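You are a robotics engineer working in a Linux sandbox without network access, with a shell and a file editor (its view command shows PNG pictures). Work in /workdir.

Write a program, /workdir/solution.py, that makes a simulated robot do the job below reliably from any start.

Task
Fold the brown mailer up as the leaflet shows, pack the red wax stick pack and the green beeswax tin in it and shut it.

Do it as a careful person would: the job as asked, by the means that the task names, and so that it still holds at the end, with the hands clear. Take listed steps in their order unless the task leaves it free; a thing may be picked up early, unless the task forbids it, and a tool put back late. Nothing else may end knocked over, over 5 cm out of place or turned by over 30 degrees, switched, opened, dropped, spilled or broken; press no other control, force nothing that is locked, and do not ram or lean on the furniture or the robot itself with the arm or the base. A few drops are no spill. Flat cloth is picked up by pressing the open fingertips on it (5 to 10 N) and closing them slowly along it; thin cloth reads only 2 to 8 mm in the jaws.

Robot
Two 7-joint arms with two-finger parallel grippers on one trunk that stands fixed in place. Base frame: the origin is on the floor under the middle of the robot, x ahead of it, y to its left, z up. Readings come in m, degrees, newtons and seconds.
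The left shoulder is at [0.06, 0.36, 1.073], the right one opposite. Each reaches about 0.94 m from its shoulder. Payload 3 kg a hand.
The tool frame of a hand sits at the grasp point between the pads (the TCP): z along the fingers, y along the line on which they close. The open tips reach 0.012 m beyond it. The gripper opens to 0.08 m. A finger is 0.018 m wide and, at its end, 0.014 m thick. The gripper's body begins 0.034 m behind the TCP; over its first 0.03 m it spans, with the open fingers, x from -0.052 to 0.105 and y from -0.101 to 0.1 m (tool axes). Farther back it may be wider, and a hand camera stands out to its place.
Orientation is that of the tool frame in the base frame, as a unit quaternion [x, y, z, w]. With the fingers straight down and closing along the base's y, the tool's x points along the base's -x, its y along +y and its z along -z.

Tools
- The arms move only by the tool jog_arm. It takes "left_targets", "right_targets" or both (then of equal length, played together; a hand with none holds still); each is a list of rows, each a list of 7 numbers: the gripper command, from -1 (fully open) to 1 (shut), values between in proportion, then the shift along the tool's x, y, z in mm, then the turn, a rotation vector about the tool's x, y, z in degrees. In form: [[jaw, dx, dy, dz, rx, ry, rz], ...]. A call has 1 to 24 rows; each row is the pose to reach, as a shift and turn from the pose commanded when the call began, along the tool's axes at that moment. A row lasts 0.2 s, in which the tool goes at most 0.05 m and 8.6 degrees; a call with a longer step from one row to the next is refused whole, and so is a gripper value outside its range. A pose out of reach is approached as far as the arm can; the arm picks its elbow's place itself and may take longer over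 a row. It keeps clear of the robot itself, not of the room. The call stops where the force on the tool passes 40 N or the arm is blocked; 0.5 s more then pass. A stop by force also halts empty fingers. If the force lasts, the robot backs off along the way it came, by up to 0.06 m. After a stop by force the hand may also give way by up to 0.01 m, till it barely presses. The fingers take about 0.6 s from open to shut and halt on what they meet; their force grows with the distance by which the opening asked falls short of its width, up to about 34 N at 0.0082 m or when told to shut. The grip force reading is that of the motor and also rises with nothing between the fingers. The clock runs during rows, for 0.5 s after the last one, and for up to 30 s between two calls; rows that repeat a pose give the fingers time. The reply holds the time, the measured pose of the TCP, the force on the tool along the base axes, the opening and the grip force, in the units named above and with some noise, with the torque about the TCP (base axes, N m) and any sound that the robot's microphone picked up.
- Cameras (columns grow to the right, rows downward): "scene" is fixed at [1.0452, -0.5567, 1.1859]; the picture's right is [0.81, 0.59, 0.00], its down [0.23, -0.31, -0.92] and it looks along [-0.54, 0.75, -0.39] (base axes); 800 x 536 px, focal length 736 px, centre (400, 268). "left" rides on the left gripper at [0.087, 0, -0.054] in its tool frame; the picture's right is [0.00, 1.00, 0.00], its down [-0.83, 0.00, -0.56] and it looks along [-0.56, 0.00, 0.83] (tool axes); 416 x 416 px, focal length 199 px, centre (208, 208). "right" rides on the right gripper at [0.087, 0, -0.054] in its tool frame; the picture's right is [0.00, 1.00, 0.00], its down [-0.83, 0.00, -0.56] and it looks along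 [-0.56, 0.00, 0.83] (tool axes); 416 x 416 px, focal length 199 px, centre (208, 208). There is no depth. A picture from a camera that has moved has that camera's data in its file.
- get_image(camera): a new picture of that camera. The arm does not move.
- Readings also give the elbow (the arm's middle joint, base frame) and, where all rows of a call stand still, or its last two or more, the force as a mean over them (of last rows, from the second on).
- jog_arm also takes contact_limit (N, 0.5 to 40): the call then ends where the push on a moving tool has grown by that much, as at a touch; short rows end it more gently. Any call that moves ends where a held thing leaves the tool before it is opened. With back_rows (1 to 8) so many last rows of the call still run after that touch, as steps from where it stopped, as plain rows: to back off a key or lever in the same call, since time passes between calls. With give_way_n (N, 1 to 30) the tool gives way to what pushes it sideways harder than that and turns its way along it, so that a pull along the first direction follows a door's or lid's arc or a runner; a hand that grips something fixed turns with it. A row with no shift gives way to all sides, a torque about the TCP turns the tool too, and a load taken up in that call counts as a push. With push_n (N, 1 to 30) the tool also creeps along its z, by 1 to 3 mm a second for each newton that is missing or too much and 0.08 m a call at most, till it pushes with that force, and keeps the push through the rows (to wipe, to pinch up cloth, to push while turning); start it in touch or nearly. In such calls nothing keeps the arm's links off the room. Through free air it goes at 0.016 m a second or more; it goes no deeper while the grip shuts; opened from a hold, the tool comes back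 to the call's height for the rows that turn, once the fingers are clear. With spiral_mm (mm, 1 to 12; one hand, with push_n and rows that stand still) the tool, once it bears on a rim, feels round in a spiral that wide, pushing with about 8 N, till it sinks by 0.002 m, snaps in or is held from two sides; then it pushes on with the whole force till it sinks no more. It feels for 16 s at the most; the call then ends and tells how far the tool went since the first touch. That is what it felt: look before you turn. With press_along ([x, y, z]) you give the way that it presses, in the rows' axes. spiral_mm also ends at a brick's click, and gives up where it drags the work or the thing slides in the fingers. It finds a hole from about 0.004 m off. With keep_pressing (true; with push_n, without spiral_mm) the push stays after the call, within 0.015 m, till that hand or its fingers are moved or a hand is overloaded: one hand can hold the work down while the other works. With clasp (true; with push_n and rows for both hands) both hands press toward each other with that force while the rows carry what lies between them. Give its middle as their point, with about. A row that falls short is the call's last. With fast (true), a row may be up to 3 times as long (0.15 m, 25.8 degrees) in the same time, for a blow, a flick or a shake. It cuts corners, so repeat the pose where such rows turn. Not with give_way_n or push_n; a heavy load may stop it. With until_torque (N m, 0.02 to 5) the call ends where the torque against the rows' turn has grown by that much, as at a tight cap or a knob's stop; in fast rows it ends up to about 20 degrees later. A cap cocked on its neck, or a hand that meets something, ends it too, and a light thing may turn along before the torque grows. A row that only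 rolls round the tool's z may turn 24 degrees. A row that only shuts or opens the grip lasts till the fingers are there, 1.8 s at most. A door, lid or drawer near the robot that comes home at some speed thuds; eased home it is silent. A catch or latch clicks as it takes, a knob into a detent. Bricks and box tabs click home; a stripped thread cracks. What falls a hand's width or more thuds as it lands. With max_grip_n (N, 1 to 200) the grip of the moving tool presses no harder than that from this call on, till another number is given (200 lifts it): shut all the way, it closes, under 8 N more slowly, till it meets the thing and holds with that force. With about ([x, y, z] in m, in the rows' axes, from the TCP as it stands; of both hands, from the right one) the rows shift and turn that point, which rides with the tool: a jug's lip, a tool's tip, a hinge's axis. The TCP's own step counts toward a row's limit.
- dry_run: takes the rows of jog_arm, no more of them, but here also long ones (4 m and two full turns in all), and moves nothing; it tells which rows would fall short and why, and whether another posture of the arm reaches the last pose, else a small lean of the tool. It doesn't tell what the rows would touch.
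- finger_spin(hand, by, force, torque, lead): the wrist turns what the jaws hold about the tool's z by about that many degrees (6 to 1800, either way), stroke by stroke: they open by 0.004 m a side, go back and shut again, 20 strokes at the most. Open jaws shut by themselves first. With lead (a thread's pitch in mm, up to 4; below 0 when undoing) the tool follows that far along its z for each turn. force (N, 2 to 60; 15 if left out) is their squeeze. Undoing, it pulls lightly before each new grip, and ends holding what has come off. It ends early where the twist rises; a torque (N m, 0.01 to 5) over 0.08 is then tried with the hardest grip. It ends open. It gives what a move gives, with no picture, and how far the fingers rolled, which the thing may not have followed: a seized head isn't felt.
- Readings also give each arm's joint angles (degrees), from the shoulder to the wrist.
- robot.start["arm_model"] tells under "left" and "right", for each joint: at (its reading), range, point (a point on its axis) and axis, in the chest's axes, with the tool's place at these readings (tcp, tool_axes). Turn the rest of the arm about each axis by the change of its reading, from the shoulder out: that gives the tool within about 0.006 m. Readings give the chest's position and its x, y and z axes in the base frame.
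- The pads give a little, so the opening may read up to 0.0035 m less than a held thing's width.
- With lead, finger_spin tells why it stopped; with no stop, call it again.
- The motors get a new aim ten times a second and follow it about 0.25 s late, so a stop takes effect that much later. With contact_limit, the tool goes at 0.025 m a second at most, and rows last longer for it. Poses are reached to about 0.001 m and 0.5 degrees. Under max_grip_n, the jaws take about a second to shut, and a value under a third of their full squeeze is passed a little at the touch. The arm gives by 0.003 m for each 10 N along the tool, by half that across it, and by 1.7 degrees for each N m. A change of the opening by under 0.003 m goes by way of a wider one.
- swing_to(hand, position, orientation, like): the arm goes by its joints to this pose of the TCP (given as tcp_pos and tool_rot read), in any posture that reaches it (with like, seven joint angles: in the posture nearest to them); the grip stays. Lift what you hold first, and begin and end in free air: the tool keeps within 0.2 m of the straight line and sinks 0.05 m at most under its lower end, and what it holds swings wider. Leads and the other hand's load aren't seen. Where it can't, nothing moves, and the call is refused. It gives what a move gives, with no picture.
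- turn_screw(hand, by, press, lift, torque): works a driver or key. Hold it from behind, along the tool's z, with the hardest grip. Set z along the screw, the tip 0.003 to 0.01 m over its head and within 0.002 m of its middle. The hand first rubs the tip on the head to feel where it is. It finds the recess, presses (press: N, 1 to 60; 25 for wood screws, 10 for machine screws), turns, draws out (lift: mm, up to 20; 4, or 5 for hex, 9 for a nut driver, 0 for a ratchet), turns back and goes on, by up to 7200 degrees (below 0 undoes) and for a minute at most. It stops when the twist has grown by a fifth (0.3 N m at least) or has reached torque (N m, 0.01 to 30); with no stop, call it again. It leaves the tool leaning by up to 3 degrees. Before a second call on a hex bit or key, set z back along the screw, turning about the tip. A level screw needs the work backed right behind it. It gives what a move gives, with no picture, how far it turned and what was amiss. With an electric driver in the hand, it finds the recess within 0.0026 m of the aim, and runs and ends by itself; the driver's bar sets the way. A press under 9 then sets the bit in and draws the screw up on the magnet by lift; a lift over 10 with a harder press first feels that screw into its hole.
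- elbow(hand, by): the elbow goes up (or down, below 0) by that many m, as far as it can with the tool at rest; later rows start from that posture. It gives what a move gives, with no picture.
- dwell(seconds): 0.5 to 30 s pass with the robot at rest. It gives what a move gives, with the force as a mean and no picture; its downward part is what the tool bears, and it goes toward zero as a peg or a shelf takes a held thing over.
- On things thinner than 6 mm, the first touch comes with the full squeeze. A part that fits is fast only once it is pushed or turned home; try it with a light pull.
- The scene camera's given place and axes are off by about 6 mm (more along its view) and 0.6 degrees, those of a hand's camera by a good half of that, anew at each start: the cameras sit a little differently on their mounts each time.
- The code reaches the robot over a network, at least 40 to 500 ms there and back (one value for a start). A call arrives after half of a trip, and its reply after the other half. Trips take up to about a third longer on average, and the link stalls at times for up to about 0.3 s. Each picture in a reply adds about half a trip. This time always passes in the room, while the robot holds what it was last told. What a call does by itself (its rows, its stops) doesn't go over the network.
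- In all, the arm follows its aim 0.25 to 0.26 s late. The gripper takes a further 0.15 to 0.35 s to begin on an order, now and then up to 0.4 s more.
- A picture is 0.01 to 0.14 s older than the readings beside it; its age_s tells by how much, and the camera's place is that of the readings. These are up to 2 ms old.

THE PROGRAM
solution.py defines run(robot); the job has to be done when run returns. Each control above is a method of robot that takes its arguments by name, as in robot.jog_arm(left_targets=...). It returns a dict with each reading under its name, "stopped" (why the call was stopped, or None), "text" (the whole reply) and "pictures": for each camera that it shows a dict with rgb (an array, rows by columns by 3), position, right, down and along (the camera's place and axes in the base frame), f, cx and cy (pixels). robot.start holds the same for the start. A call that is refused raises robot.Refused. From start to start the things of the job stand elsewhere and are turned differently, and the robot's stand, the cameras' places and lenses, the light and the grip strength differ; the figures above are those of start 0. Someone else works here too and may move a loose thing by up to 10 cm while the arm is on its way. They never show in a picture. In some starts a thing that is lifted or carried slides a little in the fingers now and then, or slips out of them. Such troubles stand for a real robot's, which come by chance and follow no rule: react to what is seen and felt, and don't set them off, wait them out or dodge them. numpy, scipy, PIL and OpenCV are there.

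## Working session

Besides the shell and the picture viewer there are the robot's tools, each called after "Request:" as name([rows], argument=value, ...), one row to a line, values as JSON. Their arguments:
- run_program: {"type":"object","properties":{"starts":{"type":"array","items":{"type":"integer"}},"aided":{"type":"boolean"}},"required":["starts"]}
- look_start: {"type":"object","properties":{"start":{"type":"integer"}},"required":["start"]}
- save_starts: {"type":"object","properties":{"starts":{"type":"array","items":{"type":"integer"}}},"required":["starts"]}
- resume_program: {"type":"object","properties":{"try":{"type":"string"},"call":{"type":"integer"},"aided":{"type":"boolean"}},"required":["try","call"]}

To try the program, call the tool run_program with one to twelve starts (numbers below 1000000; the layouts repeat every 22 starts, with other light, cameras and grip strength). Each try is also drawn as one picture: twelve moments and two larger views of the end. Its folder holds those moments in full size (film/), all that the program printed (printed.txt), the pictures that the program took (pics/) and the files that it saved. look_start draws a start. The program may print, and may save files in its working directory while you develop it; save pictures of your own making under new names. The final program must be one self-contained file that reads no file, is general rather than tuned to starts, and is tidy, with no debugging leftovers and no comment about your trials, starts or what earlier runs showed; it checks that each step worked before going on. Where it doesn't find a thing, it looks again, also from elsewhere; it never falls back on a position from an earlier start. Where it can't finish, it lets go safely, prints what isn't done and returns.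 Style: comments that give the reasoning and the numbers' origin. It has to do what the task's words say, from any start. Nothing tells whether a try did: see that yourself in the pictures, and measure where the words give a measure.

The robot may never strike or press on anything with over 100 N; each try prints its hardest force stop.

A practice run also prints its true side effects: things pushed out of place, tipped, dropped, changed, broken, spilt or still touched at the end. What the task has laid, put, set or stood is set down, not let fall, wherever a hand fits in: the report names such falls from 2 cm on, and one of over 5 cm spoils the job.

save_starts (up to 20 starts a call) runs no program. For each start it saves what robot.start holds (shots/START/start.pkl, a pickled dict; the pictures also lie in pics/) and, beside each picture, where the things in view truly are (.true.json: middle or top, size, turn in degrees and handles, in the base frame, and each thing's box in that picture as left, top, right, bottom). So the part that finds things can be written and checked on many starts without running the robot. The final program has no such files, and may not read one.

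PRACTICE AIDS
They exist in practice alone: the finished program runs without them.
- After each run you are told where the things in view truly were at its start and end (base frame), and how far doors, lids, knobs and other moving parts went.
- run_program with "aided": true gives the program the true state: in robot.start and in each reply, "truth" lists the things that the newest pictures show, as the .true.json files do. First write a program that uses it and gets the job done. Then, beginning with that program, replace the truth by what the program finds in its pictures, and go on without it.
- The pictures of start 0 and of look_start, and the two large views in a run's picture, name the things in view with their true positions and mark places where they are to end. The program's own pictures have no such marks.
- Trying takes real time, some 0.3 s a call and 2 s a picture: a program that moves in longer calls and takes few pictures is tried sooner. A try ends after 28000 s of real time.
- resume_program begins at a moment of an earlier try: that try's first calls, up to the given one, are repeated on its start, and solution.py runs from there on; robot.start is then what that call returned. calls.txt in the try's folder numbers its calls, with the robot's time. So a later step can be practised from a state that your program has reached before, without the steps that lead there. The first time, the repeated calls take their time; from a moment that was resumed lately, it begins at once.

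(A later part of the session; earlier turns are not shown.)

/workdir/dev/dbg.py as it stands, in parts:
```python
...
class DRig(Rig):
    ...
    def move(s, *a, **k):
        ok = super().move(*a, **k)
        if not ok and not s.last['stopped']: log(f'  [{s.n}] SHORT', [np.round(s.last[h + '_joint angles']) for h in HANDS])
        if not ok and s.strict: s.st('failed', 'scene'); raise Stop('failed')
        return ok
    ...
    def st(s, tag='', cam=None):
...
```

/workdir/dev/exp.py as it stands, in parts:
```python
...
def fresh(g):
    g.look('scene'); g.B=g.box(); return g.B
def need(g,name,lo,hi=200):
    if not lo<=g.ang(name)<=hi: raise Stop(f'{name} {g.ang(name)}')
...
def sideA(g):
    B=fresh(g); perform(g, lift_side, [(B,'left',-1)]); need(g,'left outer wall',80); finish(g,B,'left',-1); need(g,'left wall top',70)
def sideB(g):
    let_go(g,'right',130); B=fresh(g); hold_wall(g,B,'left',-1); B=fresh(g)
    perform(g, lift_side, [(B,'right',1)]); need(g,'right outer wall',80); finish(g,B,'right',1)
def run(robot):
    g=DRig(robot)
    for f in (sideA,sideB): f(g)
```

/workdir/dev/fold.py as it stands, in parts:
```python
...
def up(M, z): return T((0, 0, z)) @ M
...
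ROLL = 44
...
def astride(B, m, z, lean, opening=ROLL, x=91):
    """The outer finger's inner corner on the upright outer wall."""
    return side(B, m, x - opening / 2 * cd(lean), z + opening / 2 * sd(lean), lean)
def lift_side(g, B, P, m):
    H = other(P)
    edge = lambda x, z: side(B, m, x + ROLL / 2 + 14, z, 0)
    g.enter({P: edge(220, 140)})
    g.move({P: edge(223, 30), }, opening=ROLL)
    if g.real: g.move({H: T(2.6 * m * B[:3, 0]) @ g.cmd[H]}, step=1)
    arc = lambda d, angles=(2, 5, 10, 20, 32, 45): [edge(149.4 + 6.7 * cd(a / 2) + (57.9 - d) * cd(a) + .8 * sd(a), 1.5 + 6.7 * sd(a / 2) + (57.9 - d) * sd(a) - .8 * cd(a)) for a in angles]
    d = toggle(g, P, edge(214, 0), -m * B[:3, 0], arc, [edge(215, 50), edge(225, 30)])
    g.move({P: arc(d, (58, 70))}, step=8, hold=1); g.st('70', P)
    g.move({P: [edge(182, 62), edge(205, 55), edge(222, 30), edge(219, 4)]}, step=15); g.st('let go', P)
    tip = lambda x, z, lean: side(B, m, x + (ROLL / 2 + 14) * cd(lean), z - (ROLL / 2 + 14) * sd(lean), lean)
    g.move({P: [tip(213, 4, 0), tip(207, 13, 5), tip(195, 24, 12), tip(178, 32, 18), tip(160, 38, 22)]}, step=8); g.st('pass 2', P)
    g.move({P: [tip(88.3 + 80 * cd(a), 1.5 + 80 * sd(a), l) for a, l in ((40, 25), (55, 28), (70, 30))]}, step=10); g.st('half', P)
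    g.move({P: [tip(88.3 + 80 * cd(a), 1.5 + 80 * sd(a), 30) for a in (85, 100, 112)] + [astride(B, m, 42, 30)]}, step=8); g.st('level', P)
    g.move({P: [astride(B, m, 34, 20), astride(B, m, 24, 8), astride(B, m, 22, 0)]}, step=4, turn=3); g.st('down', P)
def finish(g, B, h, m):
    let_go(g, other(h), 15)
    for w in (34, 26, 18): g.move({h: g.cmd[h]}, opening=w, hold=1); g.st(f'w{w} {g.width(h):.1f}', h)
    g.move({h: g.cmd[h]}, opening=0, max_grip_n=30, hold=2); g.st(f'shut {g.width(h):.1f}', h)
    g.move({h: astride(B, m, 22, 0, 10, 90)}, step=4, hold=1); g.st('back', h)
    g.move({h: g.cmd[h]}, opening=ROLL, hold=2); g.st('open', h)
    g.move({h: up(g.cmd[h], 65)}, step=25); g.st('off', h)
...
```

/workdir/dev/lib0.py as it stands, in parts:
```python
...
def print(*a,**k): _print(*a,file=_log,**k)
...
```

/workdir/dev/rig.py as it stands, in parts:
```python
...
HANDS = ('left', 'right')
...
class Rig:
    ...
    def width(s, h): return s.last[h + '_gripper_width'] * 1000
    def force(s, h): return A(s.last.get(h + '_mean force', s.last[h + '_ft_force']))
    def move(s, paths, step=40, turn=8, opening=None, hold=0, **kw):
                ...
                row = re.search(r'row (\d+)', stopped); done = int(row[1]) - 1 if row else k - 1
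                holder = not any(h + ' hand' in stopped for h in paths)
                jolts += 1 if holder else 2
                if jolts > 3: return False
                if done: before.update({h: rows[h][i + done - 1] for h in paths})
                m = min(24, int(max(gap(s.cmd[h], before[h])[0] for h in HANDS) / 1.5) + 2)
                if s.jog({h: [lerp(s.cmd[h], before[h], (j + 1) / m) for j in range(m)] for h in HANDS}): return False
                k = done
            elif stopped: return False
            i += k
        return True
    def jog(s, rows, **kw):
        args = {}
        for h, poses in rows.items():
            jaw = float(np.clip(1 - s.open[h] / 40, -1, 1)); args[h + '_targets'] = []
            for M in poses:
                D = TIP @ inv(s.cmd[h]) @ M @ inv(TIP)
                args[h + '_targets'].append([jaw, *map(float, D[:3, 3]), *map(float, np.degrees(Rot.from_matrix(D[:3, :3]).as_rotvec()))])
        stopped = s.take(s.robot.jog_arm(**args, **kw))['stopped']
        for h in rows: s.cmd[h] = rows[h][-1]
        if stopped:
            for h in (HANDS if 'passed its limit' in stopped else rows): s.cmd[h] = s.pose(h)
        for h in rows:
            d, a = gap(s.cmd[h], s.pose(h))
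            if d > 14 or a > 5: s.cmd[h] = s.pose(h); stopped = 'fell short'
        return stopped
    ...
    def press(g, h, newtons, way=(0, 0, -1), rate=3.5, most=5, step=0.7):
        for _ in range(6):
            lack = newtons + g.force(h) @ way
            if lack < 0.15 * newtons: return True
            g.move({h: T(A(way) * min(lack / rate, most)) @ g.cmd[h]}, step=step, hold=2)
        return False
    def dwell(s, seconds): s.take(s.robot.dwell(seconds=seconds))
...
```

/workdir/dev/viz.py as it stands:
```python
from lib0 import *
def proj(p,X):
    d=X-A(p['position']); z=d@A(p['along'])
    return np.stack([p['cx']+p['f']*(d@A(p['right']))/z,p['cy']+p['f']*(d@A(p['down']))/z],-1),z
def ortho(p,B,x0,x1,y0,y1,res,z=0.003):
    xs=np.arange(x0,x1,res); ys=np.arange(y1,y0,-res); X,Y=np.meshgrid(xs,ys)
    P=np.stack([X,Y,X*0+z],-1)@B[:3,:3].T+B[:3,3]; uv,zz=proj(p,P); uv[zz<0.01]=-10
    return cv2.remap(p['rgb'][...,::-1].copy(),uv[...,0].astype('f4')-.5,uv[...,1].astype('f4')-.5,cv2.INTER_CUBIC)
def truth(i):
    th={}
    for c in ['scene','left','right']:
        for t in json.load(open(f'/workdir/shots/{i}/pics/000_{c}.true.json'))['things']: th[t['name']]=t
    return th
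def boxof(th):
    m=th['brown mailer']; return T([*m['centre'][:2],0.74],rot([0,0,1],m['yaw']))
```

```bash
cd /workdir; dev/L 50 230 | sed 's/lbe=[0-9?]* //; s/rbe=[0-9?]* //'
```

```text
== 046_start16 20:57:35
lift_side 37 L 50 R 50 c 124 sw [40] ['left', -1]
[9] 366s squeeze 4.2 l(-250,-22,0.6|-10,-1,2) r(161,0.8,5.8|6,-3,21) B=92 F=93 lfe=94 rfe=97 box(-0,0,2) -0 t0
[12] 370s toggled l(-232,-21,43|-12,-3,9) r(161,1.0,5.8|6,-2,20) B=92? F=93? lfe=94? liw=36? lwt=9? rfe=97? box(1,1,2) -0 t0?
[14] 372s 70 l(-210,-21,56|-5,-0,9) r(161,1.0,5.8|5,-3,21) B=92? F=93? lfe=94? liw=68? lwt=3? rfe=97? box(1,1,2) -0 t0?
[16] 375s let go l(-254,-23,3.2|1,0,1) r(161,1.1,5.8|6,-3,21) B=92? F=93? lfe=94? liw=32? rfe=97? box(1,1,2) -0 t0?
[18] 378s pass 2 l(-194,-23,25|-1,-1,1) r(161,1.1,5.8|5,-2,20) B=92 F=93? lfe=94? liw=72? lwt=11? rfe=97? box(1,1,2) -0 t0?
[20] 380s half l(-147,-22,58|-2,-1,0) r(161,1.1,5.8|6,-3,22) B=92? F=93? lfe=94? liw=103? low=24? lwt=11? rfe=97? row=5? box(1,1,10) -0 t5?
  [21] STOP stopped in row 12 (left hand): limit at 41 N 
[24] 388s level l(-74,-21,55|-9,-2,4) r(159,0.5,6.0|5,1,6) B=90 F=92? lfe=97? liw=32? low=21? lwt=106? rfe=97? box(18,2,1) 1 t0?
[26] 391s down l(-69,-22,24|-1,1,0) r(158,0.4,6.1|2,-0,6) B=90? F=92? lfe=94? liw=60? low=11? lwt=104? rfe=97? box(18,2,2) 1 t0?
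```

```bash
cd /workdir; python3 - <<'E'
s=open('dev/fold.py').read()
a=s.index("    g.move({P: [tip(88.3 + 80 * cd(a), 1.5 + 80 * sd(a), l)"); b=s.index("    g.move({P: [astride(B, m, 34, 20)")
s=s[:a]+'''    g.move({P: [tip(x, z + k * rise, l) for x, z, k, l in ((151, 54, .4, 25), (136, 73, .8, 28), (116, 85, 1, 30))]}, step=10); g.st('half', P)
    g.move({P: [tip(90, 87 + .8 * rise, 30)]}, step=10); g.st('3/4', P)
    g.move({P: [tip(62, 80 + .3 * rise, 30), astride(B, m, 42, 30)]}, step=8); g.st('level', P)
'''+s[b:]
s=s.replace("def lift_side(g, B, P, m):","def lift_side(g, B, P, m, rise):").replace("tip(178, 32, 18), tip(160, 38, 22)]","tip(178, 33, 18), tip(163, 41, 22)]")
open('dev/fold.py','w').write(s)
s=open('dev/exp.py').read()
s=s.replace("lift_side, [(B,'left',-1)]); need","lift_side, [(B,'left',-1,13)]); need").replace("lift_side, [(B,'right',1)]","lift_side, [(B,'right',1,3)]")
open('dev/exp.py','w').write(s)
E
```

```text
(no output)
```

Request:
resume_program(try="044_start16", call=182, aided=true)

```text
start 16: the program ran to its end; ended at 394 s after 31 calls; force stops 0; side effects: kit box left side is still touched; kit box left inner is still touched; picture: runs/047_start16/film.png
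truly, at the start (base frame, m): brown mailer middle [0.532, -0.045, 0.741], turned -43.0 degrees; red wax stick pack middle [0.471, 0.191, 0.748], turned 27.0 degrees; brown mailer inside top [0.534, -0.042, 0.743], turned -43.0 degrees; green beeswax tin middle [0.334, 0.148, 0.749], turned -48.0 degrees; brown mailer right front ear middle [0.556, -0.177, 0.741], turned to -0.0 degrees (shut 90.0, open 0.0); brown mailer front wall middle [0.476, -0.105, 0.741], turned to 0.0 degrees (shut 90.0, open 0.0); brown mailer right outer wall middle [0.619, -0.126, 0.741], turned to -0.0 degrees (shut 90.0, open 0.0); brown mailer right wall top middle [0.644, -0.149, 0.741], turned to -0.0 degrees (shut 90.0, open 0.0); brown mailer right inner wall middle [0.668, -0.171, 0.741], turned to -0.0 degrees (shut 90.0, open 0.0); brown mailer left lid wing middle [0.569, 0.142, 0.741], turned to 0.0 degrees (shut 90.0, open 0.0); brown mailer left back ear middle [0.507, 0.087, 0.741], turned to 0.0 degrees (shut 90.0, open 0.0); brown mailer right back ear middle [0.665, -0.059, 0.741], turned to 0.0 degrees (shut 90.0, open 0.0); mailer leaflet middle [0.778, 0.236, 0.887], turned -47.0 degrees; brown mailer left inner wall middle [0.395, 0.081, 0.741], turned to -0.0 degrees (shut 90.0, open 0.0); brown mailer left front ear middle [0.398, -0.032, 0.741], turned to -0.0 degrees (shut 90.0, open 0.0); brown mailer back wall middle [0.587, 0.015, 0.741], turned to -0.0 degrees (shut 90.0, open 0.0)
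truly, at the end (base frame, m): brown mailer middle [0.57, -0.062, 0.741], turned -90.0 degrees; brown mailer inside top [0.574, -0.062, 0.743], turned -90.0 degrees; green beeswax tin middle [0.334, 0.148, 0.749], turned -48.0 degrees; brown mailer left inner wall middle [0.569, 0.011, 0.782], turned to 133.6 degrees (shut 90.0, open 0.0); brown mailer right wall top middle [0.57, -0.215, 0.742], turned to -0.1 degrees (shut 90.0, open 0.0); brown mailer left outer wall middle [0.569, 0.026, 0.772], turned to 90.2 degrees (shut 90.0, open 0.0); brown mailer right inner wall middle [0.57, -0.248, 0.742], turned to 0.3 degrees (shut 90.0, open 0.0); brown mailer left wall top middle [0.569, 0.025, 0.806], turned to 22.6 degrees (shut 90.0, open 0.0); brown mailer right outer wall middle [0.57, -0.181, 0.742], turned to 0.0 degrees (shut 90.0, open 0.0); brown mailer right front ear middle [0.542, -0.144, 0.77], turned to 96.8 degrees (shut 90.0, open 0.0); brown mailer right back ear middle [0.598, -0.145, 0.77], turned to 95.2 degrees (shut 90.0, open 0.0); brown mailer front wall middle [0.519, -0.062, 0.772], turned to 91.5 degrees (shut 90.0, open 0.0); brown mailer back wall middle [0.621, -0.062, 0.772], turned to 90.6 degrees (shut 90.0, open 0.0); brown mailer left lid wing middle [0.619, 0.037, 0.852], turned to 0.2 degrees (shut 90.0, open 0.0); brown mailer right lid wing middle [0.619, -0.161, 0.852], turned to 0.2 degrees (shut 90.0, open 0.0); brown mailer lid middle [0.619, -0.062, 0.852], turned to 0.8 degrees (shut 90.0, open 0.0)
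truly, parts that move: brown mailer right front ear turns from 90 (shut) to 0 (open) degrees: -0 at the start, -0 to 97.2 on the way, 96.8 at the end; brown mailer front wall turns from 90 (shut) to 0 (open) degrees: 0 at the start, 0 to 92.7 on the way, 91.5 at the end; brown mailer right outer wall turns from 90 (shut) to 0 (open) degrees: -0 at the start, -10.1 to 6.9 on the way, 0 at the end; brown mailer right wall top turns from 90 (shut) to 0 (open) degrees: -0 at the start, -0.9 to -0 on the way, -0.1 at the end; brown mailer right inner wall turns from 90 (shut) to 0 (open) degrees: -0 at the start, -0 to 0.8 on the way, 0.3 at the end; brown mailer left lid wing turns from 90 (shut) to 0 (open) degrees: 0 at the start, 0 to 0.3 on the way, 0.2 at the end; brown mailer left back ear turns from 90 (shut) to 0 (open) degrees: 0 at the start, 0 to 90.1 on the way, 89.7 at the end; brown mailer right back ear turns from 90 (shut) to 0 (open) degrees: 0 at the start, 0 to 95.5 on the way, 95.2 at the end
failed
```

```bash
cd /workdir; dev/L 50 230 | sed 's/lbe=[0-9?]* //; s/rbe=[0-9?]* //'
```

```text
== 047_start16 21:00:44
lift_side 37 L 50 R 50 c 124 sw [40] ['left', -1, 13]
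[9] 366s squeeze 4.6 l(-250,-22,0.3|-11,-2,3) r(161,0.7,5.8|5,-3,21) B=92? F=93 lfe=94 rfe=97 box(-0,0,2) -0 t0
[12] 370s toggled l(-232,-21,42|-12,-2,10) r(161,1.0,5.8|5,-2,21) B=92? F=93? lfe=94? liw=37? lwt=8? rfe=97? box(1,0,2) -0 t0?
[14] 372s 70 l(-210,-21,56|-6,-1,11) r(161,1.0,5.8|6,-2,21) B=92? F=93? lfe=94? liw=69? lwt=2? rfe=97? box(1,0,2) -0 t0?
[16] 375s let go l(-254,-22,3.8|0,-0,-0) r(161,0.9,5.8|5,-3,21) B=92? F=93? lfe=94? liw=33? rfe=97? box(1,0,2) -0 t0?
[18] 378s pass 2 l(-197,-22,28|-1,1,0) r(161,1.0,5.8|6,-3,21) B=92? F=93? lfe=94? liw=67? low=2? lwt=10? rfe=97? box(1,0,2) -0 t0?
[20] 381s half l(-147,-22,80|-2,1,0) r(161,1.0,5.8|4,-4,22) B=92? F=93? lfe=94? liw=81? low=30? lwt=12? rfe=97? row=7? box(1,0,14) -0 t8?
[22] 382s 3/4 l(-122,-21,79|-1,-0,0) r(161,1.0,5.8|5,-3,21) B=92? F=93? lfe=94? liw=68? low=59? lwt=8? rfe=97? row=3? box(1,0,6) -0 t3?
[24] 385s level l(-72,-21,54|-0,1,1) r(161,1.0,5.8|5,-1,21) B=92? F=93? lfe=94? liw=88? low=90? lwt=12? rfe=97? box(-0,0,2) -0 t0?
[26] 388s down l(-69,-22,24|-0,-1,3) r(161,1.0,5.8|4,-1,20) B=91? F=92? lfe=89? liw=129? low=88? lwt=9? rfe=97? box(-0,0,2) -0 t0?
[29] 392s w34 36.4 l(-70,-22,23|-1,-0,3) r(159,-0.8,13|1,-0,2) B=91? F=92? lfe=90? liw=144? low=90? lwt=2? rfe=97? row=-10? box(4,0,9) -0 t5?
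  [30] STOP stopped in row 2 (left hand): the held thing left the tool; the commanded pose is now the measured one
[31] 394s failed l(-69,-22,23|-0,-1,2) r(159,-1.1,13|0,-0,0) B=91? F=92? lfe=90? liw=134? low=90? lwt=23? rfe=97? box(7,0,1) -0 t0?
```

```bash
cd /workdir; python3 - <<'E'
s=open('dev/rig.py').read()
s=s.replace("            elif stopped: return False\n","            elif stopped and 'left the tool' in stopped and jolts < 6:\n                jolts += 1; row = re.search(r'row (\\d+)', stopped); k = int(row[1]) - 1 if row else k - 1\n            elif stopped: return False\n")
s=s.replace("(HANDS if 'passed its limit' in stopped else rows)","(HANDS if 'passed its limit' in stopped or 'left the tool' in stopped else rows)")
open('dev/rig.py','w').write(s)
s=open('dev/fold.py').read()
s=s.replace("astride(B, m, 24, 8), astride(B, m, 22, 0)]","astride(B, m, 26, 8), astride(B, m, 25, 0)]")
open('dev/fold.py','w').write(s)
s=open('dev/exp.py').read()
s=s.replace("def run(robot)","""def finA(g):
    B=fresh(g); g.open['left']=ROLL; g.move({'left':up(g.cmd['left'],3)},step=2); finish(g,B,'left',-1); need(g,'left wall top',70)
def run(robot)""").replace("(sideA,sideB)","(finA,sideB)")
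open('dev/exp.py','w').write(s)
E
grep -n " 38[5-9]\.. s" runs/047_start16/calls.txt
```

```text
206:206 385.1 s get_image
207:207 388.2 s jog_arm
208:208 388.4 s get_image
```

Request:
resume_program(try="047_start16", call=208, aided=true)

```text
start 16: the program ran to its end; ended at 408 s after 18 calls; force stops 0; side effects: none; picture: runs/048_start16/film.png
truly, at the start (base frame, m): brown mailer middle [0.532, -0.045, 0.741], turned -43.0 degrees; red wax stick pack middle [0.471, 0.191, 0.748], turned 27.0 degrees; brown mailer inside top [0.534, -0.042, 0.743], turned -43.0 degrees; green beeswax tin middle [0.334, 0.148, 0.749], turned -48.0 degrees; brown mailer right front ear middle [0.556, -0.177, 0.741], turned to -0.0 degrees (shut 90.0, open 0.0); brown mailer front wall middle [0.476, -0.105, 0.741], turned to 0.0 degrees (shut 90.0, open 0.0); brown mailer right outer wall middle [0.619, -0.126, 0.741], turned to -0.0 degrees (shut 90.0, open 0.0); brown mailer right wall top middle [0.644, -0.149, 0.741], turned to -0.0 degrees (shut 90.0, open 0.0); brown mailer right inner wall middle [0.668, -0.171, 0.741], turned to -0.0 degrees (shut 90.0, open 0.0); brown mailer left lid wing middle [0.569, 0.142, 0.741], turned to 0.0 degrees (shut 90.0, open 0.0); brown mailer left back ear middle [0.507, 0.087, 0.741], turned to 0.0 degrees (shut 90.0, open 0.0); brown mailer right back ear middle [0.665, -0.059, 0.741], turned to 0.0 degrees (shut 90.0, open 0.0); mailer leaflet middle [0.778, 0.236, 0.887], turned -47.0 degrees; brown mailer left inner wall middle [0.395, 0.081, 0.741], turned to -0.0 degrees (shut 90.0, open 0.0); brown mailer left front ear middle [0.398, -0.032, 0.741], turned to -0.0 degrees (shut 90.0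, open 0.0); brown mailer back wall middle [0.587, 0.015, 0.741], turned to -0.0 degrees (shut 90.0, open 0.0)
truly, at the end (base frame, m): brown mailer middle [0.567, -0.065, 0.741], turned -89.0 degrees; red wax stick pack middle [0.471, 0.191, 0.748], turned 27.0 degrees; brown mailer inside top [0.571, -0.065, 0.743], turned -89.0 degrees; green beeswax tin middle [0.334, 0.148, 0.749], turned -48.0 degrees; brown mailer right wall top middle [0.569, -0.218, 0.742], turned to 0.3 degrees (shut 90.0, open 0.0); brown mailer left inner wall middle [0.566, 0.034, 0.806], turned to 80.9 degrees (shut 90.0, open 0.0); brown mailer right inner wall middle [0.57, -0.251, 0.743], turned to 0.5 degrees (shut 90.0, open 0.0); brown mailer right outer wall middle [0.569, -0.184, 0.742], turned to 0.7 degrees (shut 90.0, open 0.0); brown mailer left wall top middle [0.566, 0.062, 0.793], turned to 28.4 degrees (shut 90.0, open 0.0); brown mailer left front ear middle [0.538, 0.02, 0.77], turned to 89.1 degrees (shut 90.0, open 0.0); brown mailer right front ear middle [0.54, -0.147, 0.77], turned to 96.6 degrees (shut 90.0, open 0.0); brown mailer left lid wing middle [0.621, 0.035, 0.852], turned to 0.1 degrees (shut 90.0, open 0.0); brown mailer right back ear middle [0.598, -0.147, 0.771], turned to 95.0 degrees (shut 90.0, open 0.0); brown mailer left outer wall middle [0.566, 0.042, 0.766], turned to 51.9 degrees (shut 90.0, open 0.0); brown mailer left back ear middle [0.596, 0.021, 0.771], turned to 89.3 degrees (shut 90.0, open 0.0); brown mailer right lid wing middle [0.623, -0.163, 0.852], turned to 0.2 degrees (shut 90.0, open 0.0)
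truly, parts that move: brown mailer right front ear turns from 90 (shut) to 0 (open) degrees: -0 at the start, -0 to 97.2 on the way, 96.6 at the end; brown mailer front wall turns from 90 (shut) to 0 (open) degrees: 0 at the start, 0 to 92.7 on the way, 91.4 at the end; brown mailer right outer wall turns from 90 (shut) to 0 (open) degrees: -0 at the start, -0 to 6.8 on the way, 0.7 at the end; brown mailer right wall top turns from 90 (shut) to 0 (open) degrees: -0 at the start, -0.8 to 0.3 on the way, 0.3 at the end; brown mailer right inner wall turns from 90 (shut) to 0 (open) degrees: -0 at the start, -0 to 0.9 on the way, 0.5 at the end; brown mailer left lid wing turns from 90 (shut) to 0 (open) degrees: 0 at the start, 0 to 0.3 on the way, 0.1 at the end; brown mailer left back ear turns from 90 (shut) to 0 (open) degrees: 0 at the start, 0 to 90.1 on the way, 89.3 at the end; brown mailer right back ear turns from 90 (shut) to 0 (open) degrees: 0 at the start, 0 to 95.5 on the way, 95 at the end
left wall top 28.4
```

```bash
cd /workdir; dev/L 50 230 | sed 's/lbe=[0-9?]* //; s/rbe=[0-9?]* //'
```

```text
== 048_start16 21:03:49
[5] 393s w34 33.1 l(-68,-22,25|0,1,0) r(158,-1.7,13|0,1,0) B=90? F=92? lfe=90? liw=139? low=90? lwt=7? rfe=97? box(4,0,1) -0 t0?
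[7] 396s w26 25.9 l(-68,-22,25|0,-1,0) r(158,-1.7,13|-0,1,0) B=90? F=91? lfe=90? liw=138? low=90? lwt=16? rfe=97? box(8,0,1) -0 t0?
  [8] STOP stopped in row 2 (left hand): the held thing left the tool; the commanded pose is now the measured one
[10] 400s w18 17.8 l(-69,-22,27|0,-1,-0) r(158,-1.7,13|0,0,0) B=90? F=92? lfe=90? liw=129? low=90? lwt=36? rfe=97? box(11,0,2) -0 t0?
[12] 402s shut 10.6 l(-69,-22,27|-1,-0,0) r(158,-1.7,13|0,0,-0) B=90? F=92? lfe=90? liw=126? low=90? lwt=51? rfe=97? box(14,1,2) 1 t0?
[14] 404s back l(-84,-22,25|2,1,7) r(158,-1.7,13|1,0,-1) B=90? F=91? lfe=90? liw=122? low=90? lwt=58? rfe=97? box(1,1,3) -0 t1?
[16] 406s open l(-85,-22,25|-0,-0,1) r(158,-1.7,13|-1,0,1) B=90? F=91? lfe=90? liw=112? low=88? lwt=39? rfe=97? box(-4,0,1) -0 t0?
[18] 408s off l(-85,-23,87|-1,-2,0) r(158,-1.7,13|0,-0,-0) B=90? F=91? lfe=89? liw=81? low=52? lwt=28? rfe=97? box(10,-3,1) 1 t0?
```

```bash
cd /workdir; python3 - <<'E'
s=open('dev/fold.py').read()
a=s.index("    for w in (34, 26, 18)"); b=s.index("    g.move({h: g.cmd[h]}, opening=ROLL, hold=2); g.st('open', h)")
s=s[:a]+'''    for w in (30, 18): g.move({h: g.cmd[h]}, opening=w, hold=1); g.st(f'w{w} {g.width(h):.1f}', h)
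    g.move({h: g.cmd[h]}, opening=0, max_grip_n=10, hold=2); g.st(f'shut {g.width(h):.1f}', h)
    g.move({h: astride(B, m, 26, 0, 10, 90)}, step=4, hold=1); g.st('back', h)
    for n in (8, 15, 25): g.press(h, n, most=3); g.st(f'press {n} {g.width(h):.1f}', h)
'''+s[b:]
open('dev/fold.py','w').write(s)
E
```

```text
(no output)
```

Request:
resume_program(try="047_start16", call=208, aided=true)

```text
start 16: the program ran to its end; ended at 419 s after 26 calls; force stops 0; side effects: none; picture: runs/049_start16/film.png
truly, at the start (base frame, m): brown mailer middle [0.532, -0.045, 0.741], turned -43.0 degrees; red wax stick pack middle [0.471, 0.191, 0.748], turned 27.0 degrees; brown mailer inside top [0.534, -0.042, 0.743], turned -43.0 degrees; green beeswax tin middle [0.334, 0.148, 0.749], turned -48.0 degrees; brown mailer right front ear middle [0.556, -0.177, 0.741], turned to -0.0 degrees (shut 90.0, open 0.0); brown mailer front wall middle [0.476, -0.105, 0.741], turned to 0.0 degrees (shut 90.0, open 0.0); brown mailer right outer wall middle [0.619, -0.126, 0.741], turned to -0.0 degrees (shut 90.0, open 0.0); brown mailer right wall top middle [0.644, -0.149, 0.741], turned to -0.0 degrees (shut 90.0, open 0.0); brown mailer right inner wall middle [0.668, -0.171, 0.741], turned to -0.0 degrees (shut 90.0, open 0.0); brown mailer left lid wing middle [0.569, 0.142, 0.741], turned to 0.0 degrees (shut 90.0, open 0.0); brown mailer left back ear middle [0.507, 0.087, 0.741], turned to 0.0 degrees (shut 90.0, open 0.0); brown mailer right back ear middle [0.665, -0.059, 0.741], turned to 0.0 degrees (shut 90.0, open 0.0); mailer leaflet middle [0.778, 0.236, 0.887], turned -47.0 degrees; brown mailer left inner wall middle [0.395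, 0.081, 0.741], turned to -0.0 degrees (shut 90.0, open 0.0); brown mailer left front ear middle [0.398, -0.032, 0.741], turned to -0.0 degrees (shut 90.0, open 0.0); brown mailer back wall middle [0.587, 0.015, 0.741], turned to -0.0 degrees (shut 90.0, open 0.0)
truly, at the end (base frame, m): brown mailer middle [0.57, -0.063, 0.741], turned -90.0 degrees; brown mailer inside top [0.574, -0.063, 0.743], turned -90.0 degrees; green beeswax tin middle [0.334, 0.148, 0.749], turned -48.0 degrees; brown mailer right wall top middle [0.571, -0.215, 0.742], turned to 0.0 degrees (shut 90.0, open 0.0); brown mailer left inner wall middle [0.57, 0.035, 0.804], turned to 79.7 degrees (shut 90.0, open 0.0); brown mailer right inner wall middle [0.571, -0.248, 0.743], turned to 0.4 degrees (shut 90.0, open 0.0); brown mailer right outer wall middle [0.571, -0.182, 0.742], turned to 0.7 degrees (shut 90.0, open 0.0); brown mailer left wall top middle [0.57, 0.064, 0.793], turned to 34.3 degrees (shut 90.0, open 0.0); brown mailer left front ear middle [0.542, 0.023, 0.77], turned to 89.1 degrees (shut 90.0, open 0.0); brown mailer left outer wall middle [0.57, 0.045, 0.766], turned to 51.9 degrees (shut 90.0, open 0.0); brown mailer left back ear middle [0.6, 0.023, 0.771], turned to 89.4 degrees (shut 90.0, open 0.0); brown mailer right front ear middle [0.542, -0.145, 0.77], turned to 96.7 degrees (shut 90.0, open 0.0); brown mailer right back ear middle [0.6, -0.145, 0.771], turned to 95.1 degrees (shut 90.0, open 0.0); brown mailer left lid wing middle [0.624, 0.037, 0.852], turned to 0.1 degrees (shut 90.0, open 0.0); brown mailer front wall middle [0.519, -0.063, 0.772], turned to 91.4 degrees (shut 90.0, open 0.0); brown mailer right lid wing middle [0.625, -0.162, 0.852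], turned to 0.2 degrees (shut 90.0, open 0.0)
truly, parts that move: brown mailer right front ear turns from 90 (shut) to 0 (open) degrees: -0 at the start, -0 to 97.1 on the way, 96.7 at the end; brown mailer front wall turns from 90 (shut) to 0 (open) degrees: 0 at the start, 0 to 91.6 on the way, 91.4 at the end; brown mailer right outer wall turns from 90 (shut) to 0 (open) degrees: -0 at the start, -0 to 0.7 on the way, 0.7 at the end; brown mailer right wall top turns from 90 (shut) to 0 (open) degrees: -0 at the start, -0.6 to -0 on the way, 0 at the end; brown mailer right inner wall turns from 90 (shut) to 0 (open) degrees: -0 at the start, -0 to 0.9 on the way, 0.4 at the end; brown mailer left lid wing turns from 90 (shut) to 0 (open) degrees: 0 at the start, 0 to 0.2 on the way, 0.1 at the end; brown mailer left back ear turns from 90 (shut) to 0 (open) degrees: 0 at the start, 0 to 89.4 on the way, 89.4 at the end; brown mailer right back ear turns from 90 (shut) to 0 (open) degrees: 0 at the start, 0 to 95.5 on the way, 95.1 at the end
left wall top 34.3
```

```bash
cd /workdir; dev/L 50 230 | sed 's/lbe=[0-9?]* //; s/rbe=[0-9?]* //'
```

```text
== 049_start16 21:06:09
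[5] 394s w30 29.3 l(-69,-22,25|-0,-0,-0) r(158,-1.8,13|-1,0,-0) B=90? F=92? liw=141? low=90? lwt=9? rfe=97? box(6,0,1) -0 t0?
[7] 395s w18 19.7 l(-69,-22,25|-0,-0,1) r(158,-1.8,13|0,-0,0) B=90? F=92? lfe=90? liw=133? low=90? lwt=29? rfe=97? box(11,0,1) -0 t0?
[9] 397s shut 18.7 l(-69,-22,25|-1,0,0) r(158,-1.8,13|1,-0,-0) B=90? F=92? lfe=90? liw=131? low=90? lwt=32? rfe=97? box(11,0,2) -0 t0?
[11] 398s back l(-84,-22,25|1,0,0) r(158,-1.8,13|0,0,-0) B=90? F=92? lfe=90? liw=130? low=90? lwt=36? rfe=97? box(-3,-1,2) -0 t0?
[15] 404s press 8 12.4 l(-85,-21,23|-4,-0,7) r(158,-1.9,13|-0,1,0) B=90? F=92? lfe=90? liw=124? low=90? lwt=50? rfe=97? box(-2,0,1) -0 t0?
[19] 410s press 15 9.3 l(-84,-21,21|-2,-0,13) r(158,-2.0,13|-1,-0,0) B=90? F=91? lfe=90? liw=120? low=90? lwt=60? rfe=97? box(2,1,2) -0 t0?
[22] 414s press 25 9.3 l(-83,-21,21|-4,-5,23) r(158,-2.2,13|0,-0,-1) B=90? F=91? lfe=90? liw=118? low=90? lwt=62? rfe=97? box(2,1,2) -0 t0?
[24] 417s open l(-83,-21,22|1,0,3) r(158,-1.9,13|0,0,1) B=90? F=91? lfe=90? liw=107? low=90? lwt=51? rfe=97? box(2,1,1) -0 t0?
[26] 418s off l(-84,-22,76|1,0,0) r(158,-1.8,13|1,-0,-0) B=90? F=91? lfe=89? liw=80? low=52? lwt=34? rfe=97? box(8,0,1) -0 t0?
```

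```bash
cd /workdir; dev/M 049 3 1.2 -4 -3 -2; python3 - <<'E'
import sys; sys.path.insert(0,'dev')
from viz import *
th=truth(16)
for k,t in th.items():
    if 'left' in k and ('wall' in k) or 'inside' in k: print(k,{a:b for a,b in t.items() if a not in('name','box')})
E
```

```text
brown mailer inside {'top': [0.534, -0.042, 0.743], 'size': [0.132, 0.076], 'yaw': -43.0}
brown mailer left inner wall {'centre': [0.395, 0.081, 0.741], 'handles': [[0.378, 0.096, 0.741]], 'moves': 'turns', 'axis': [0.68, 0.74, 0.0], 'pivot': [0.417, 0.06, 0.741], 'now': -0.0, 'shut_open': [90.0, 0.0]}
```

View /workdir/pics/v.png

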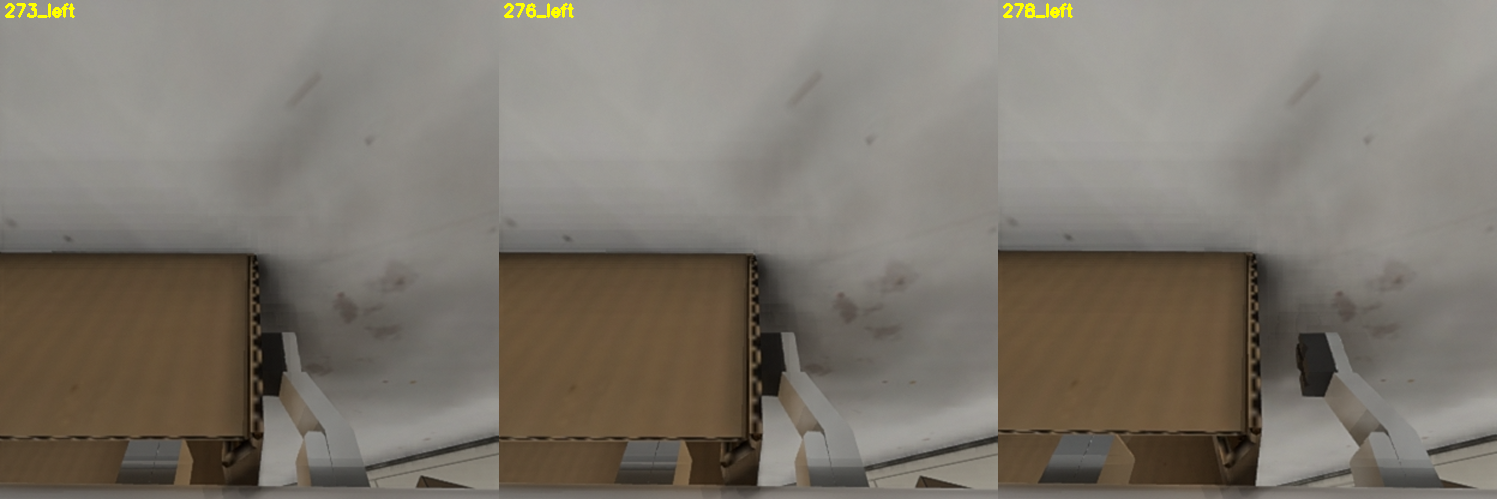

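```bash
cd /workdir; python3 - <<'E'
s=open('dev/fold.py').read()
a=s.index("    for w in (30, 18)"); b=s.index("    g.move({h: g.cmd[h]}, opening=ROLL, hold=2); g.st('open', h)")
s=s[:a]+'''    for w in (26, 11): g.move({h: g.cmd[h]}, opening=w, hold=3); g.st(f'w{w} {g.width(h):.1f}', h)
    g.move({h: astride(B, m, 25, 0, 10, 90)}, step=4, hold=1); g.st('back', h)
    for n in range(7):
        g.move({h: up(g.cmd[h], -2)}, step=1, hold=2); g.st(f'down {g.width(h):.1f} f{g.last[h + "_finger_force"]}', h)
        if g.force(h)[2] > 22: break
    g.move({h: g.cmd[h]}, opening=7, hold=3); g.st(f'shut {g.width(h):.1f}', h)
'''+s[b:]
open('dev/fold.py','w').write(s)
E
```

```text
(no output)
```

Request:
resume_program(try="047_start16", call=208, aided=true)

```text
start 16: the program ran to its end; ended at 420 s after 32 calls; force stops 0; side effects: none; picture: runs/050_start16/film.png
truly, at the start (base frame, m): brown mailer middle [0.532, -0.045, 0.741], turned -43.0 degrees; red wax stick pack middle [0.471, 0.191, 0.748], turned 27.0 degrees; brown mailer inside top [0.534, -0.042, 0.743], turned -43.0 degrees; green beeswax tin middle [0.334, 0.148, 0.749], turned -48.0 degrees; brown mailer right front ear middle [0.556, -0.177, 0.741], turned to -0.0 degrees (shut 90.0, open 0.0); brown mailer front wall middle [0.476, -0.105, 0.741], turned to 0.0 degrees (shut 90.0, open 0.0); brown mailer right outer wall middle [0.619, -0.126, 0.741], turned to -0.0 degrees (shut 90.0, open 0.0); brown mailer right wall top middle [0.644, -0.149, 0.741], turned to -0.0 degrees (shut 90.0, open 0.0); brown mailer right inner wall middle [0.668, -0.171, 0.741], turned to -0.0 degrees (shut 90.0, open 0.0); brown mailer left lid wing middle [0.569, 0.142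, 0.741], turned to 0.0 degrees (shut 90.0, open 0.0); brown mailer left back ear middle [0.507, 0.087, 0.741], turned to 0.0 degrees (shut 90.0, open 0.0); brown mailer right back ear middle [0.665, -0.059, 0.741], turned to 0.0 degrees (shut 90.0, open 0.0); mailer leaflet middle [0.778, 0.236, 0.887], turned -47.0 degrees; brown mailer left inner wall middle [0.395, 0.081, 0.741], turned to -0.0 degrees (shut 90.0, open 0.0); brown mailer left front ear middle [0.398, -0.032, 0.741], turned to -0.0 degrees (shut 90.0, open 0.0); brown mailer back wall middle [0.587, 0.015, 0.741], turned to -0.0 degrees (shut 90.0, open 0.0)
truly, at the end (base frame, m): brown mailer middle [0.568, -0.058, 0.741], turned -89.0 degrees; brown mailer inside top [0.572, -0.058, 0.743], turned -89.0 degrees; green beeswax tin middle [0.334, 0.148, 0.749], turned -48.0 degrees; brown mailer right wall top middle [0.571, -0.211, 0.742], turned to -0.3 degrees (shut 90.0, open 0.0); brown mailer left inner wall middle [0.567, 0.039, 0.802], turned to 79.5 degrees (shut 90.0, open 0.0); brown mailer right inner wall middle [0.571, -0.244, 0.743], turned to 0.6 degrees (shut 90.0, open 0.0); brown mailer right outer wall middle [0.57, -0.177, 0.742], turned to 0.6 degrees (shut 90.0, open 0.0); brown mailer left wall top middle [0.566, 0.068, 0.793], turned to 36.9 degrees (shut 90.0, open 0.0); brown mailer left front ear middle [0.539, 0.026, 0.77], turned to 89.1 degrees (shut 90.0, open 0.0); brown mailer left outer wall middle [0.567, 0.049, 0.766], turned to 51.9 degrees (shut 90.0, open 0.0); brown mailer left back ear middle [0.597, 0.027, 0.771], turned to 89.5 degrees (shut 90.0, open 0.0); brown mailer left lid wing middle [0.621, 0.042, 0.852], turned to 0.1 degrees (shut 90.0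, open 0.0); brown mailer right front ear middle [0.541, -0.141, 0.77], turned to 96.7 degrees (shut 90.0, open 0.0); brown mailer right back ear middle [0.599, -0.141, 0.771], turned to 95.1 degrees (shut 90.0, open 0.0); brown mailer front wall middle [0.517, -0.059, 0.772], turned to 91.3 degrees (shut 90.0, open 0.0); brown mailer lid middle [0.622, -0.058, 0.852], turned to 0.8 degrees (shut 90.0, open 0.0)
truly, parts that move: brown mailer right front ear turns from 90 (shut) to 0 (open) degrees: -0 at the start, -0 to 97.1 on the way, 96.7 at the end; brown mailer front wall turns from 90 (shut) to 0 (open) degrees: 0 at the start, 0 to 91.6 on the way, 91.3 at the end; brown mailer right outer wall turns from 90 (shut) to 0 (open) degrees: -0 at the start, -0 to 0.6 on the way, 0.6 at the end; brown mailer right wall top turns from 90 (shut) to 0 (open) degrees: -0 at the start, -0.6 to -0 on the way, -0.3 at the end; brown mailer right inner wall turns from 90 (shut) to 0 (open) degrees: -0 at the start, -0 to 0.9 on the way, 0.6 at the end; brown mailer left lid wing turns from 90 (shut) to 0 (open) degrees: 0 at the start, 0 to 0.2 on the way, 0.1 at the end; brown mailer left back ear turns from 90 (shut) to 0 (open) degrees: 0 at the start, 0 to 89.5 on the way, 89.5 at the end; brown mailer right back ear turns from 90 (shut) to 0 (open) degrees: 0 at the start, 0 to 95.5 on the way, 95.1 at the end
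left wall top 36.9
```

```bash
cd /workdir; dev/L 50 230 | sed 's/lbe=[0-9?]* //; s/rbe=[0-9?]* //'
```

```text
== 050_start16 21:09:08
  [4] STOP stopped in row 3 (left hand): the held thing left the tool; the commanded pose is now the measured one
[6] 394s w26 26.3 l(-70,-22,26|-0,1,0) r(158,-1.7,13|0,1,-0) B=90? F=92? liw=138? low=90? lwt=15? rfe=97? box(6,0,2) 1 t0?
[8] 397s w11 12.3 l(-70,-22,26|1,-1,-1) r(158,-1.8,13|-1,-1,-1) B=90? F=92? lfe=90? liw=126? low=90? lwt=48? rfe=97? box(13,0,2) 1 t1?
[10] 399s back l(-85,-22,25|0,-0,-0) r(158,-1.8,13|-0,-1,-0) B=90? F=92? lfe=90? liw=124? low=90? lwt=51? rfe=97? box(-2,-1,2) -0 t0?
  [11] STOP stopped in row 4 (left hand): the held thing left the tool; the commanded pose is now the measured one
[13] 402s down 11.8 f7.5 l(-85,-22,24|-1,1,2) r(158,-1.8,13|-1,1,-1) B=90? F=91? lfe=90? liw=125? low=90? lwt=50? rfe=97? box(-1,0,1) -0 t0?
[15] 404s down 11.3 f4.0 l(-85,-22,23|-2,-0,5) r(158,-1.8,13|-0,0,-0) B=90? F=91? lfe=90? liw=122? low=90? lwt=54? rfe=97? box(-1,0,1) -0 t0?
  [16] STOP stopped in row 1 (left hand): the held thing left the tool; the commanded pose is now the measured one
[18] 407s down 10.9 f3.3 l(-85,-22,22|-2,-2,6) r(158,-1.8,13|-0,-0,-0) B=90? F=91? lfe=90? liw=121? low=90? lwt=55? rfe=97? box(-1,0,1) -0 t0?
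[20] 409s down 11.0 f2.8 l(-85,-22,21|-2,-2,9) r(158,-1.9,13|1,0,-0) B=90? F=91? lfe=90? liw=121? low=90? lwt=56? rfe=97? box(-1,0,1) -0 t0?
[22] 410s down 11.0 f3.0 l(-85,-21,21|-3,-3,11) r(158,-2.0,13|1,-0,-1) B=90? F=91? lfe=90? liw=120? low=90? lwt=56? rfe=97? box(-1,0,1) -0 t0?
[24] 412s down 11.1 f4.7 l(-85,-21,21|-5,-4,16) r(158,-2.0,13|0,-0,-1) B=90? F=91? lfe=90? liw=118? low=90? lwt=59? rfe=97? box(-1,0,1) -0 t0?
[26] 414s down 11.4 f5.4 l(-84,-21,20|-4,-5,23) r(158,-2.1,13|-1,-1,0) B=90? F=91? lfe=90? liw=112? low=90? lwt=65? rfe=97? box(-0,0,2) -0 t0?
[28] 416s shut 9.1 l(-84,-21,20|-4,-3,20) r(158,-2.1,13|0,-1,-1) B=90? F=91? lfe=90? liw=112? low=90? lwt=68? rfe=97? box(1,1,2) -0 t0?
[30] 419s open l(-84,-21,21|0,-1,4) r(158,-1.8,13|1,0,1) B=90? F=91? lfe=90? liw=102? low=90? lwt=56? rfe=97? box(1,0,1) -0 t0?
[32] 420s off l(-85,-22,76|0,1,0) r(158,-1.8,13|0,-1,-0) B=90? F=91? lfe=89? liw=80? low=52? lwt=37? rfe=97? box(3,-2,1) 1 t0?
```

```bash
cd /workdir; python3 - <<'E'
s=open('dev/fold.py').read()
a=s.index("    for w in (26, 11)"); b=s.index("    g.move({h: g.cmd[h]}, opening=ROLL, hold=2); g.st('open', h)")
s=s[:a]+'''    g.move({h: g.cmd[h]}, opening=8, hold=5); g.st(f'w {g.width(h):.1f}', h)
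    g.move({h: astride(B, m, 24, 0, 10, 90)}, step=4, hold=1); g.st('back', h)
    g.move({h: up(g.cmd[h], -4)}, step=1, hold=1); g.st('touch', h)
    g.move({h: g.cmd[h]}, opening=14, hold=3); g.st(f'w {g.width(h):.1f}', h)
    g.move({h: T(m * 1.5 * B[:3, 0]) @ g.cmd[h]}, step=1, hold=1); g.st('shift', h)
    for n in range(9):
        g.move({h: up(g.cmd[h], -2)}, step=1, hold=2); g.st(f'down {g.width(h):.1f} f{g.last[h + "_finger_force"]}', h)
        if g.force(h)[2] > 31: break
    g.dwell(3); g.st('dwell', h)
    g.move({h: g.cmd[h]}, opening=8, hold=3); g.st(f'shut {g.width(h):.1f}', h)
'''+s[b:]
open('dev/fold.py','w').write(s)
E
```

```text
(no output)
```

Request:
resume_program(try="047_start16", call=208, aided=true)

```text
start 16: the program ran to its end; ended at 425 s after 33 calls; force stops 0; side effects: kit box left inner is still touched; kit box left roll is still touched; picture: runs/051_start16/film.png
truly, at the start (base frame, m): brown mailer middle [0.532, -0.045, 0.741], turned -43.0 degrees; red wax stick pack middle [0.471, 0.191, 0.748], turned 27.0 degrees; brown mailer inside top [0.534, -0.042, 0.743], turned -43.0 degrees; green beeswax tin middle [0.334, 0.148, 0.749], turned -48.0 degrees; brown mailer right front ear middle [0.556, -0.177, 0.741], turned to -0.0 degrees (shut 90.0, open 0.0); brown mailer front wall middle [0.476, -0.105, 0.741], turned to 0.0 degrees (shut 90.0, open 0.0); brown mailer right outer wall middle [0.619, -0.126, 0.741], turned to -0.0 degrees (shut 90.0, open 0.0); brown mailer right wall top middle [0.644, -0.149, 0.741], turned to -0.0 degrees (shut 90.0, open 0.0); brown mailer right inner wall middle [0.668, -0.171, 0.741], turned to -0.0 degrees (shut 90.0, open 0.0); brown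 mailer left lid wing middle [0.569, 0.142, 0.741], turned to 0.0 degrees (shut 90.0, open 0.0); brown mailer left back ear middle [0.507, 0.087, 0.741], turned to 0.0 degrees (shut 90.0, open 0.0); brown mailer right back ear middle [0.665, -0.059, 0.741], turned to 0.0 degrees (shut 90.0, open 0.0); mailer leaflet middle [0.778, 0.236, 0.887], turned -47.0 degrees; brown mailer left inner wall middle [0.395, 0.081, 0.741], turned to -0.0 degrees (shut 90.0, open 0.0); brown mailer left front ear middle [0.398, -0.032, 0.741], turned to -0.0 degrees (shut 90.0, open 0.0); brown mailer back wall middle [0.587, 0.015, 0.741], turned to -0.0 degrees (shut 90.0, open 0.0)
truly, at the end (base frame, m): brown mailer middle [0.57, -0.056, 0.741], turned -90.0 degrees; brown mailer inside top [0.574, -0.056, 0.743], turned -90.0 degrees; green beeswax tin middle [0.334, 0.148, 0.749], turned -48.0 degrees; brown mailer left front ear middle [0.542, 0.029, 0.77], turned to 89.9 degrees (shut 90.0, open 0.0); brown mailer left outer wall middle [0.57, 0.032, 0.772], turned to 90.4 degrees (shut 90.0, open 0.0); brown mailer right wall top middle [0.569, -0.209, 0.742], turned to -0.4 degrees (shut 90.0, open 0.0); brown mailer left inner wall middle [0.57, 0.015, 0.778], turned to 99.0 degrees (shut 90.0, open 0.0); brown mailer right inner wall middle [0.569, -0.242, 0.742], turned to 0.6 degrees (shut 90.0, open 0.0); brown mailer left wall top middle [0.57, 0.029, 0.804], turned to 59.9 degrees (shut 90.0, open 0.0); brown mailer right outer wall middle [0.569, -0.175, 0.742], turned to 0.4 degrees (shut 90.0, open 0.0); brown mailer right front ear middle [0.541, -0.138, 0.77], turned to 96.6 degrees (shut 90.0, open 0.0); brown mailer right back ear middle [0.598, -0.139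, 0.77], turned to 95.0 degrees (shut 90.0, open 0.0); brown mailer front wall middle [0.519, -0.056, 0.772], turned to 91.4 degrees (shut 90.0, open 0.0); brown mailer left lid wing middle [0.62, 0.043, 0.852], turned to 0.1 degrees (shut 90.0, open 0.0); brown mailer back wall middle [0.621, -0.056, 0.772], turned to 90.4 degrees (shut 90.0, open 0.0); brown mailer right lid wing middle [0.619, -0.156, 0.853], turned to 0.2 degrees (shut 90.0, open 0.0)
truly, parts that move: brown mailer right front ear turns from 90 (shut) to 0 (open) degrees: -0 at the start, -0 to 97.1 on the way, 96.6 at the end; brown mailer front wall turns from 90 (shut) to 0 (open) degrees: 0 at the start, 0 to 91.6 on the way, 91.4 at the end; brown mailer right outer wall turns from 90 (shut) to 0 (open) degrees: -0 at the start, -0 to 0.4 on the way, 0.4 at the end; brown mailer right wall top turns from 90 (shut) to 0 (open) degrees: -0 at the start, -0.6 to -0 on the way, -0.4 at the end; brown mailer right inner wall turns from 90 (shut) to 0 (open) degrees: -0 at the start, -0 to 0.9 on the way, 0.6 at the end; brown mailer left lid wing turns from 90 (shut) to 0 (open) degrees: 0 at the start, 0 to 0.2 on the way, 0.1 at the end; brown mailer left back ear turns from 90 (shut) to 0 (open) degrees: 0 at the start, 0 to 0 on the way, 0 at the end; brown mailer right back ear turns from 90 (shut) to 0 (open) degrees: 0 at the start, 0 to 95.5 on the way, 95 at the end
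failed
```

```bash
cd /workdir; dev/L 50 230 | sed 's/[lr][bf]e=[0-9?]* //g; s/[BF]=[0-9?]* //g'
```

```text
== 051_start16 21:12:25
[5] 395s w 10.2 l(-69,-22,24|0,-0,0) r(158,-1.8,13|-0,-0,0) liw=123? low=90? lwt=54? box(15,0,2) -0 t0?
[7] 397s back l(-84,-22,24|1,-0,4) r(158,-1.8,13|0,0,-0) liw=121? low=90? lwt=58? box(1,0,2) -0 t0?
[9] 399s touch l(-84,-21,21|-0,-0,8) r(158,-1.9,13|-0,-1,-0) liw=120? low=90? lwt=60? box(1,0,2) -0 t0?
[11] 401s w 14.0 l(-84,-21,21|2,0,2) r(158,-1.8,13|-0,1,0) liw=119? low=90? lwt=55? box(-1,0,1) -0 t0?
[13] 403s shift l(-85,-21,21|1,-0,7) r(158,-1.9,13|0,-0,-0) liw=117? low=90? lwt=56? box(-1,-1,2) -0 t0?
[15] 404s down 13.9 f0.0 l(-84,-21,21|1,-0,11) r(158,-1.9,13|0,-1,0) liw=113? low=90? lwt=60? box(-1,-1,2) -0 t0?
[17] 406s down 14.6 f1.6 l(-84,-21,20|-1,-2,14) r(158,-1.9,13|-1,1,0) liw=107? low=90? lwt=67? box(-1,0,2) -0 t0?
[19] 408s down 15.0 f2.9 l(-84,-21,20|-0,-2,19) r(158,-2.0,13|-1,1,-0) liw=101? low=89? lwt=72? box(-1,0,2) -0 t0?
[21] 410s down 15.0 f4.1 l(-84,-21,20|-1,-3,23) r(158,-2.1,13|-0,-0,-0) liw=101? low=89? lwt=72? box(-1,0,1) -0 t0?
[23] 412s down 15.1 f4.4 l(-84,-21,19|-4,-4,26) r(158,-2.1,13|-0,-0,-0) liw=100? low=89? lwt=73? box(-1,0,1) -0 t0?
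[25] 414s down 15.1 f4.8 l(-84,-21,19|-6,-6,30) r(158,-2.2,13|-0,-0,-0) liw=100? low=89? lwt=73? box(-1,0,1) -0 t0?
[27] 416s down 15.2 f4.3 l(-84,-21,19|-6,-8,35) r(158,-2.3,13|-0,1,0) liw=100? low=89? lwt=73? box(-1,0,1) -0 t0?
[29] 419s dwell l(-84,-21,19|-7,-7,36) r(158,-2.3,13|-1,-1,0) liw=100? low=89? lwt=73? box(-1,0,1) -0 t0?
[31] 421s shut 13.7 l(-84,-21,19|-8,-7,36) r(158,-2.3,13|-0,0,-0) liw=101? low=89? lwt=73? box(-1,0,1) -0 t0?
  [32] SHORT [array([-16.,  54.,  51., 112., -61.,  46.,  71.]), array([-43.,  48.,  47., 129., -39.,  21., -60.])]
[33] 424s failed l(-84,-20,21|-2,-0,2) r(158,-1.8,13|0,1,1) liw=99? low=90? lwt=60? box(1,0,1) -0 t0?
```

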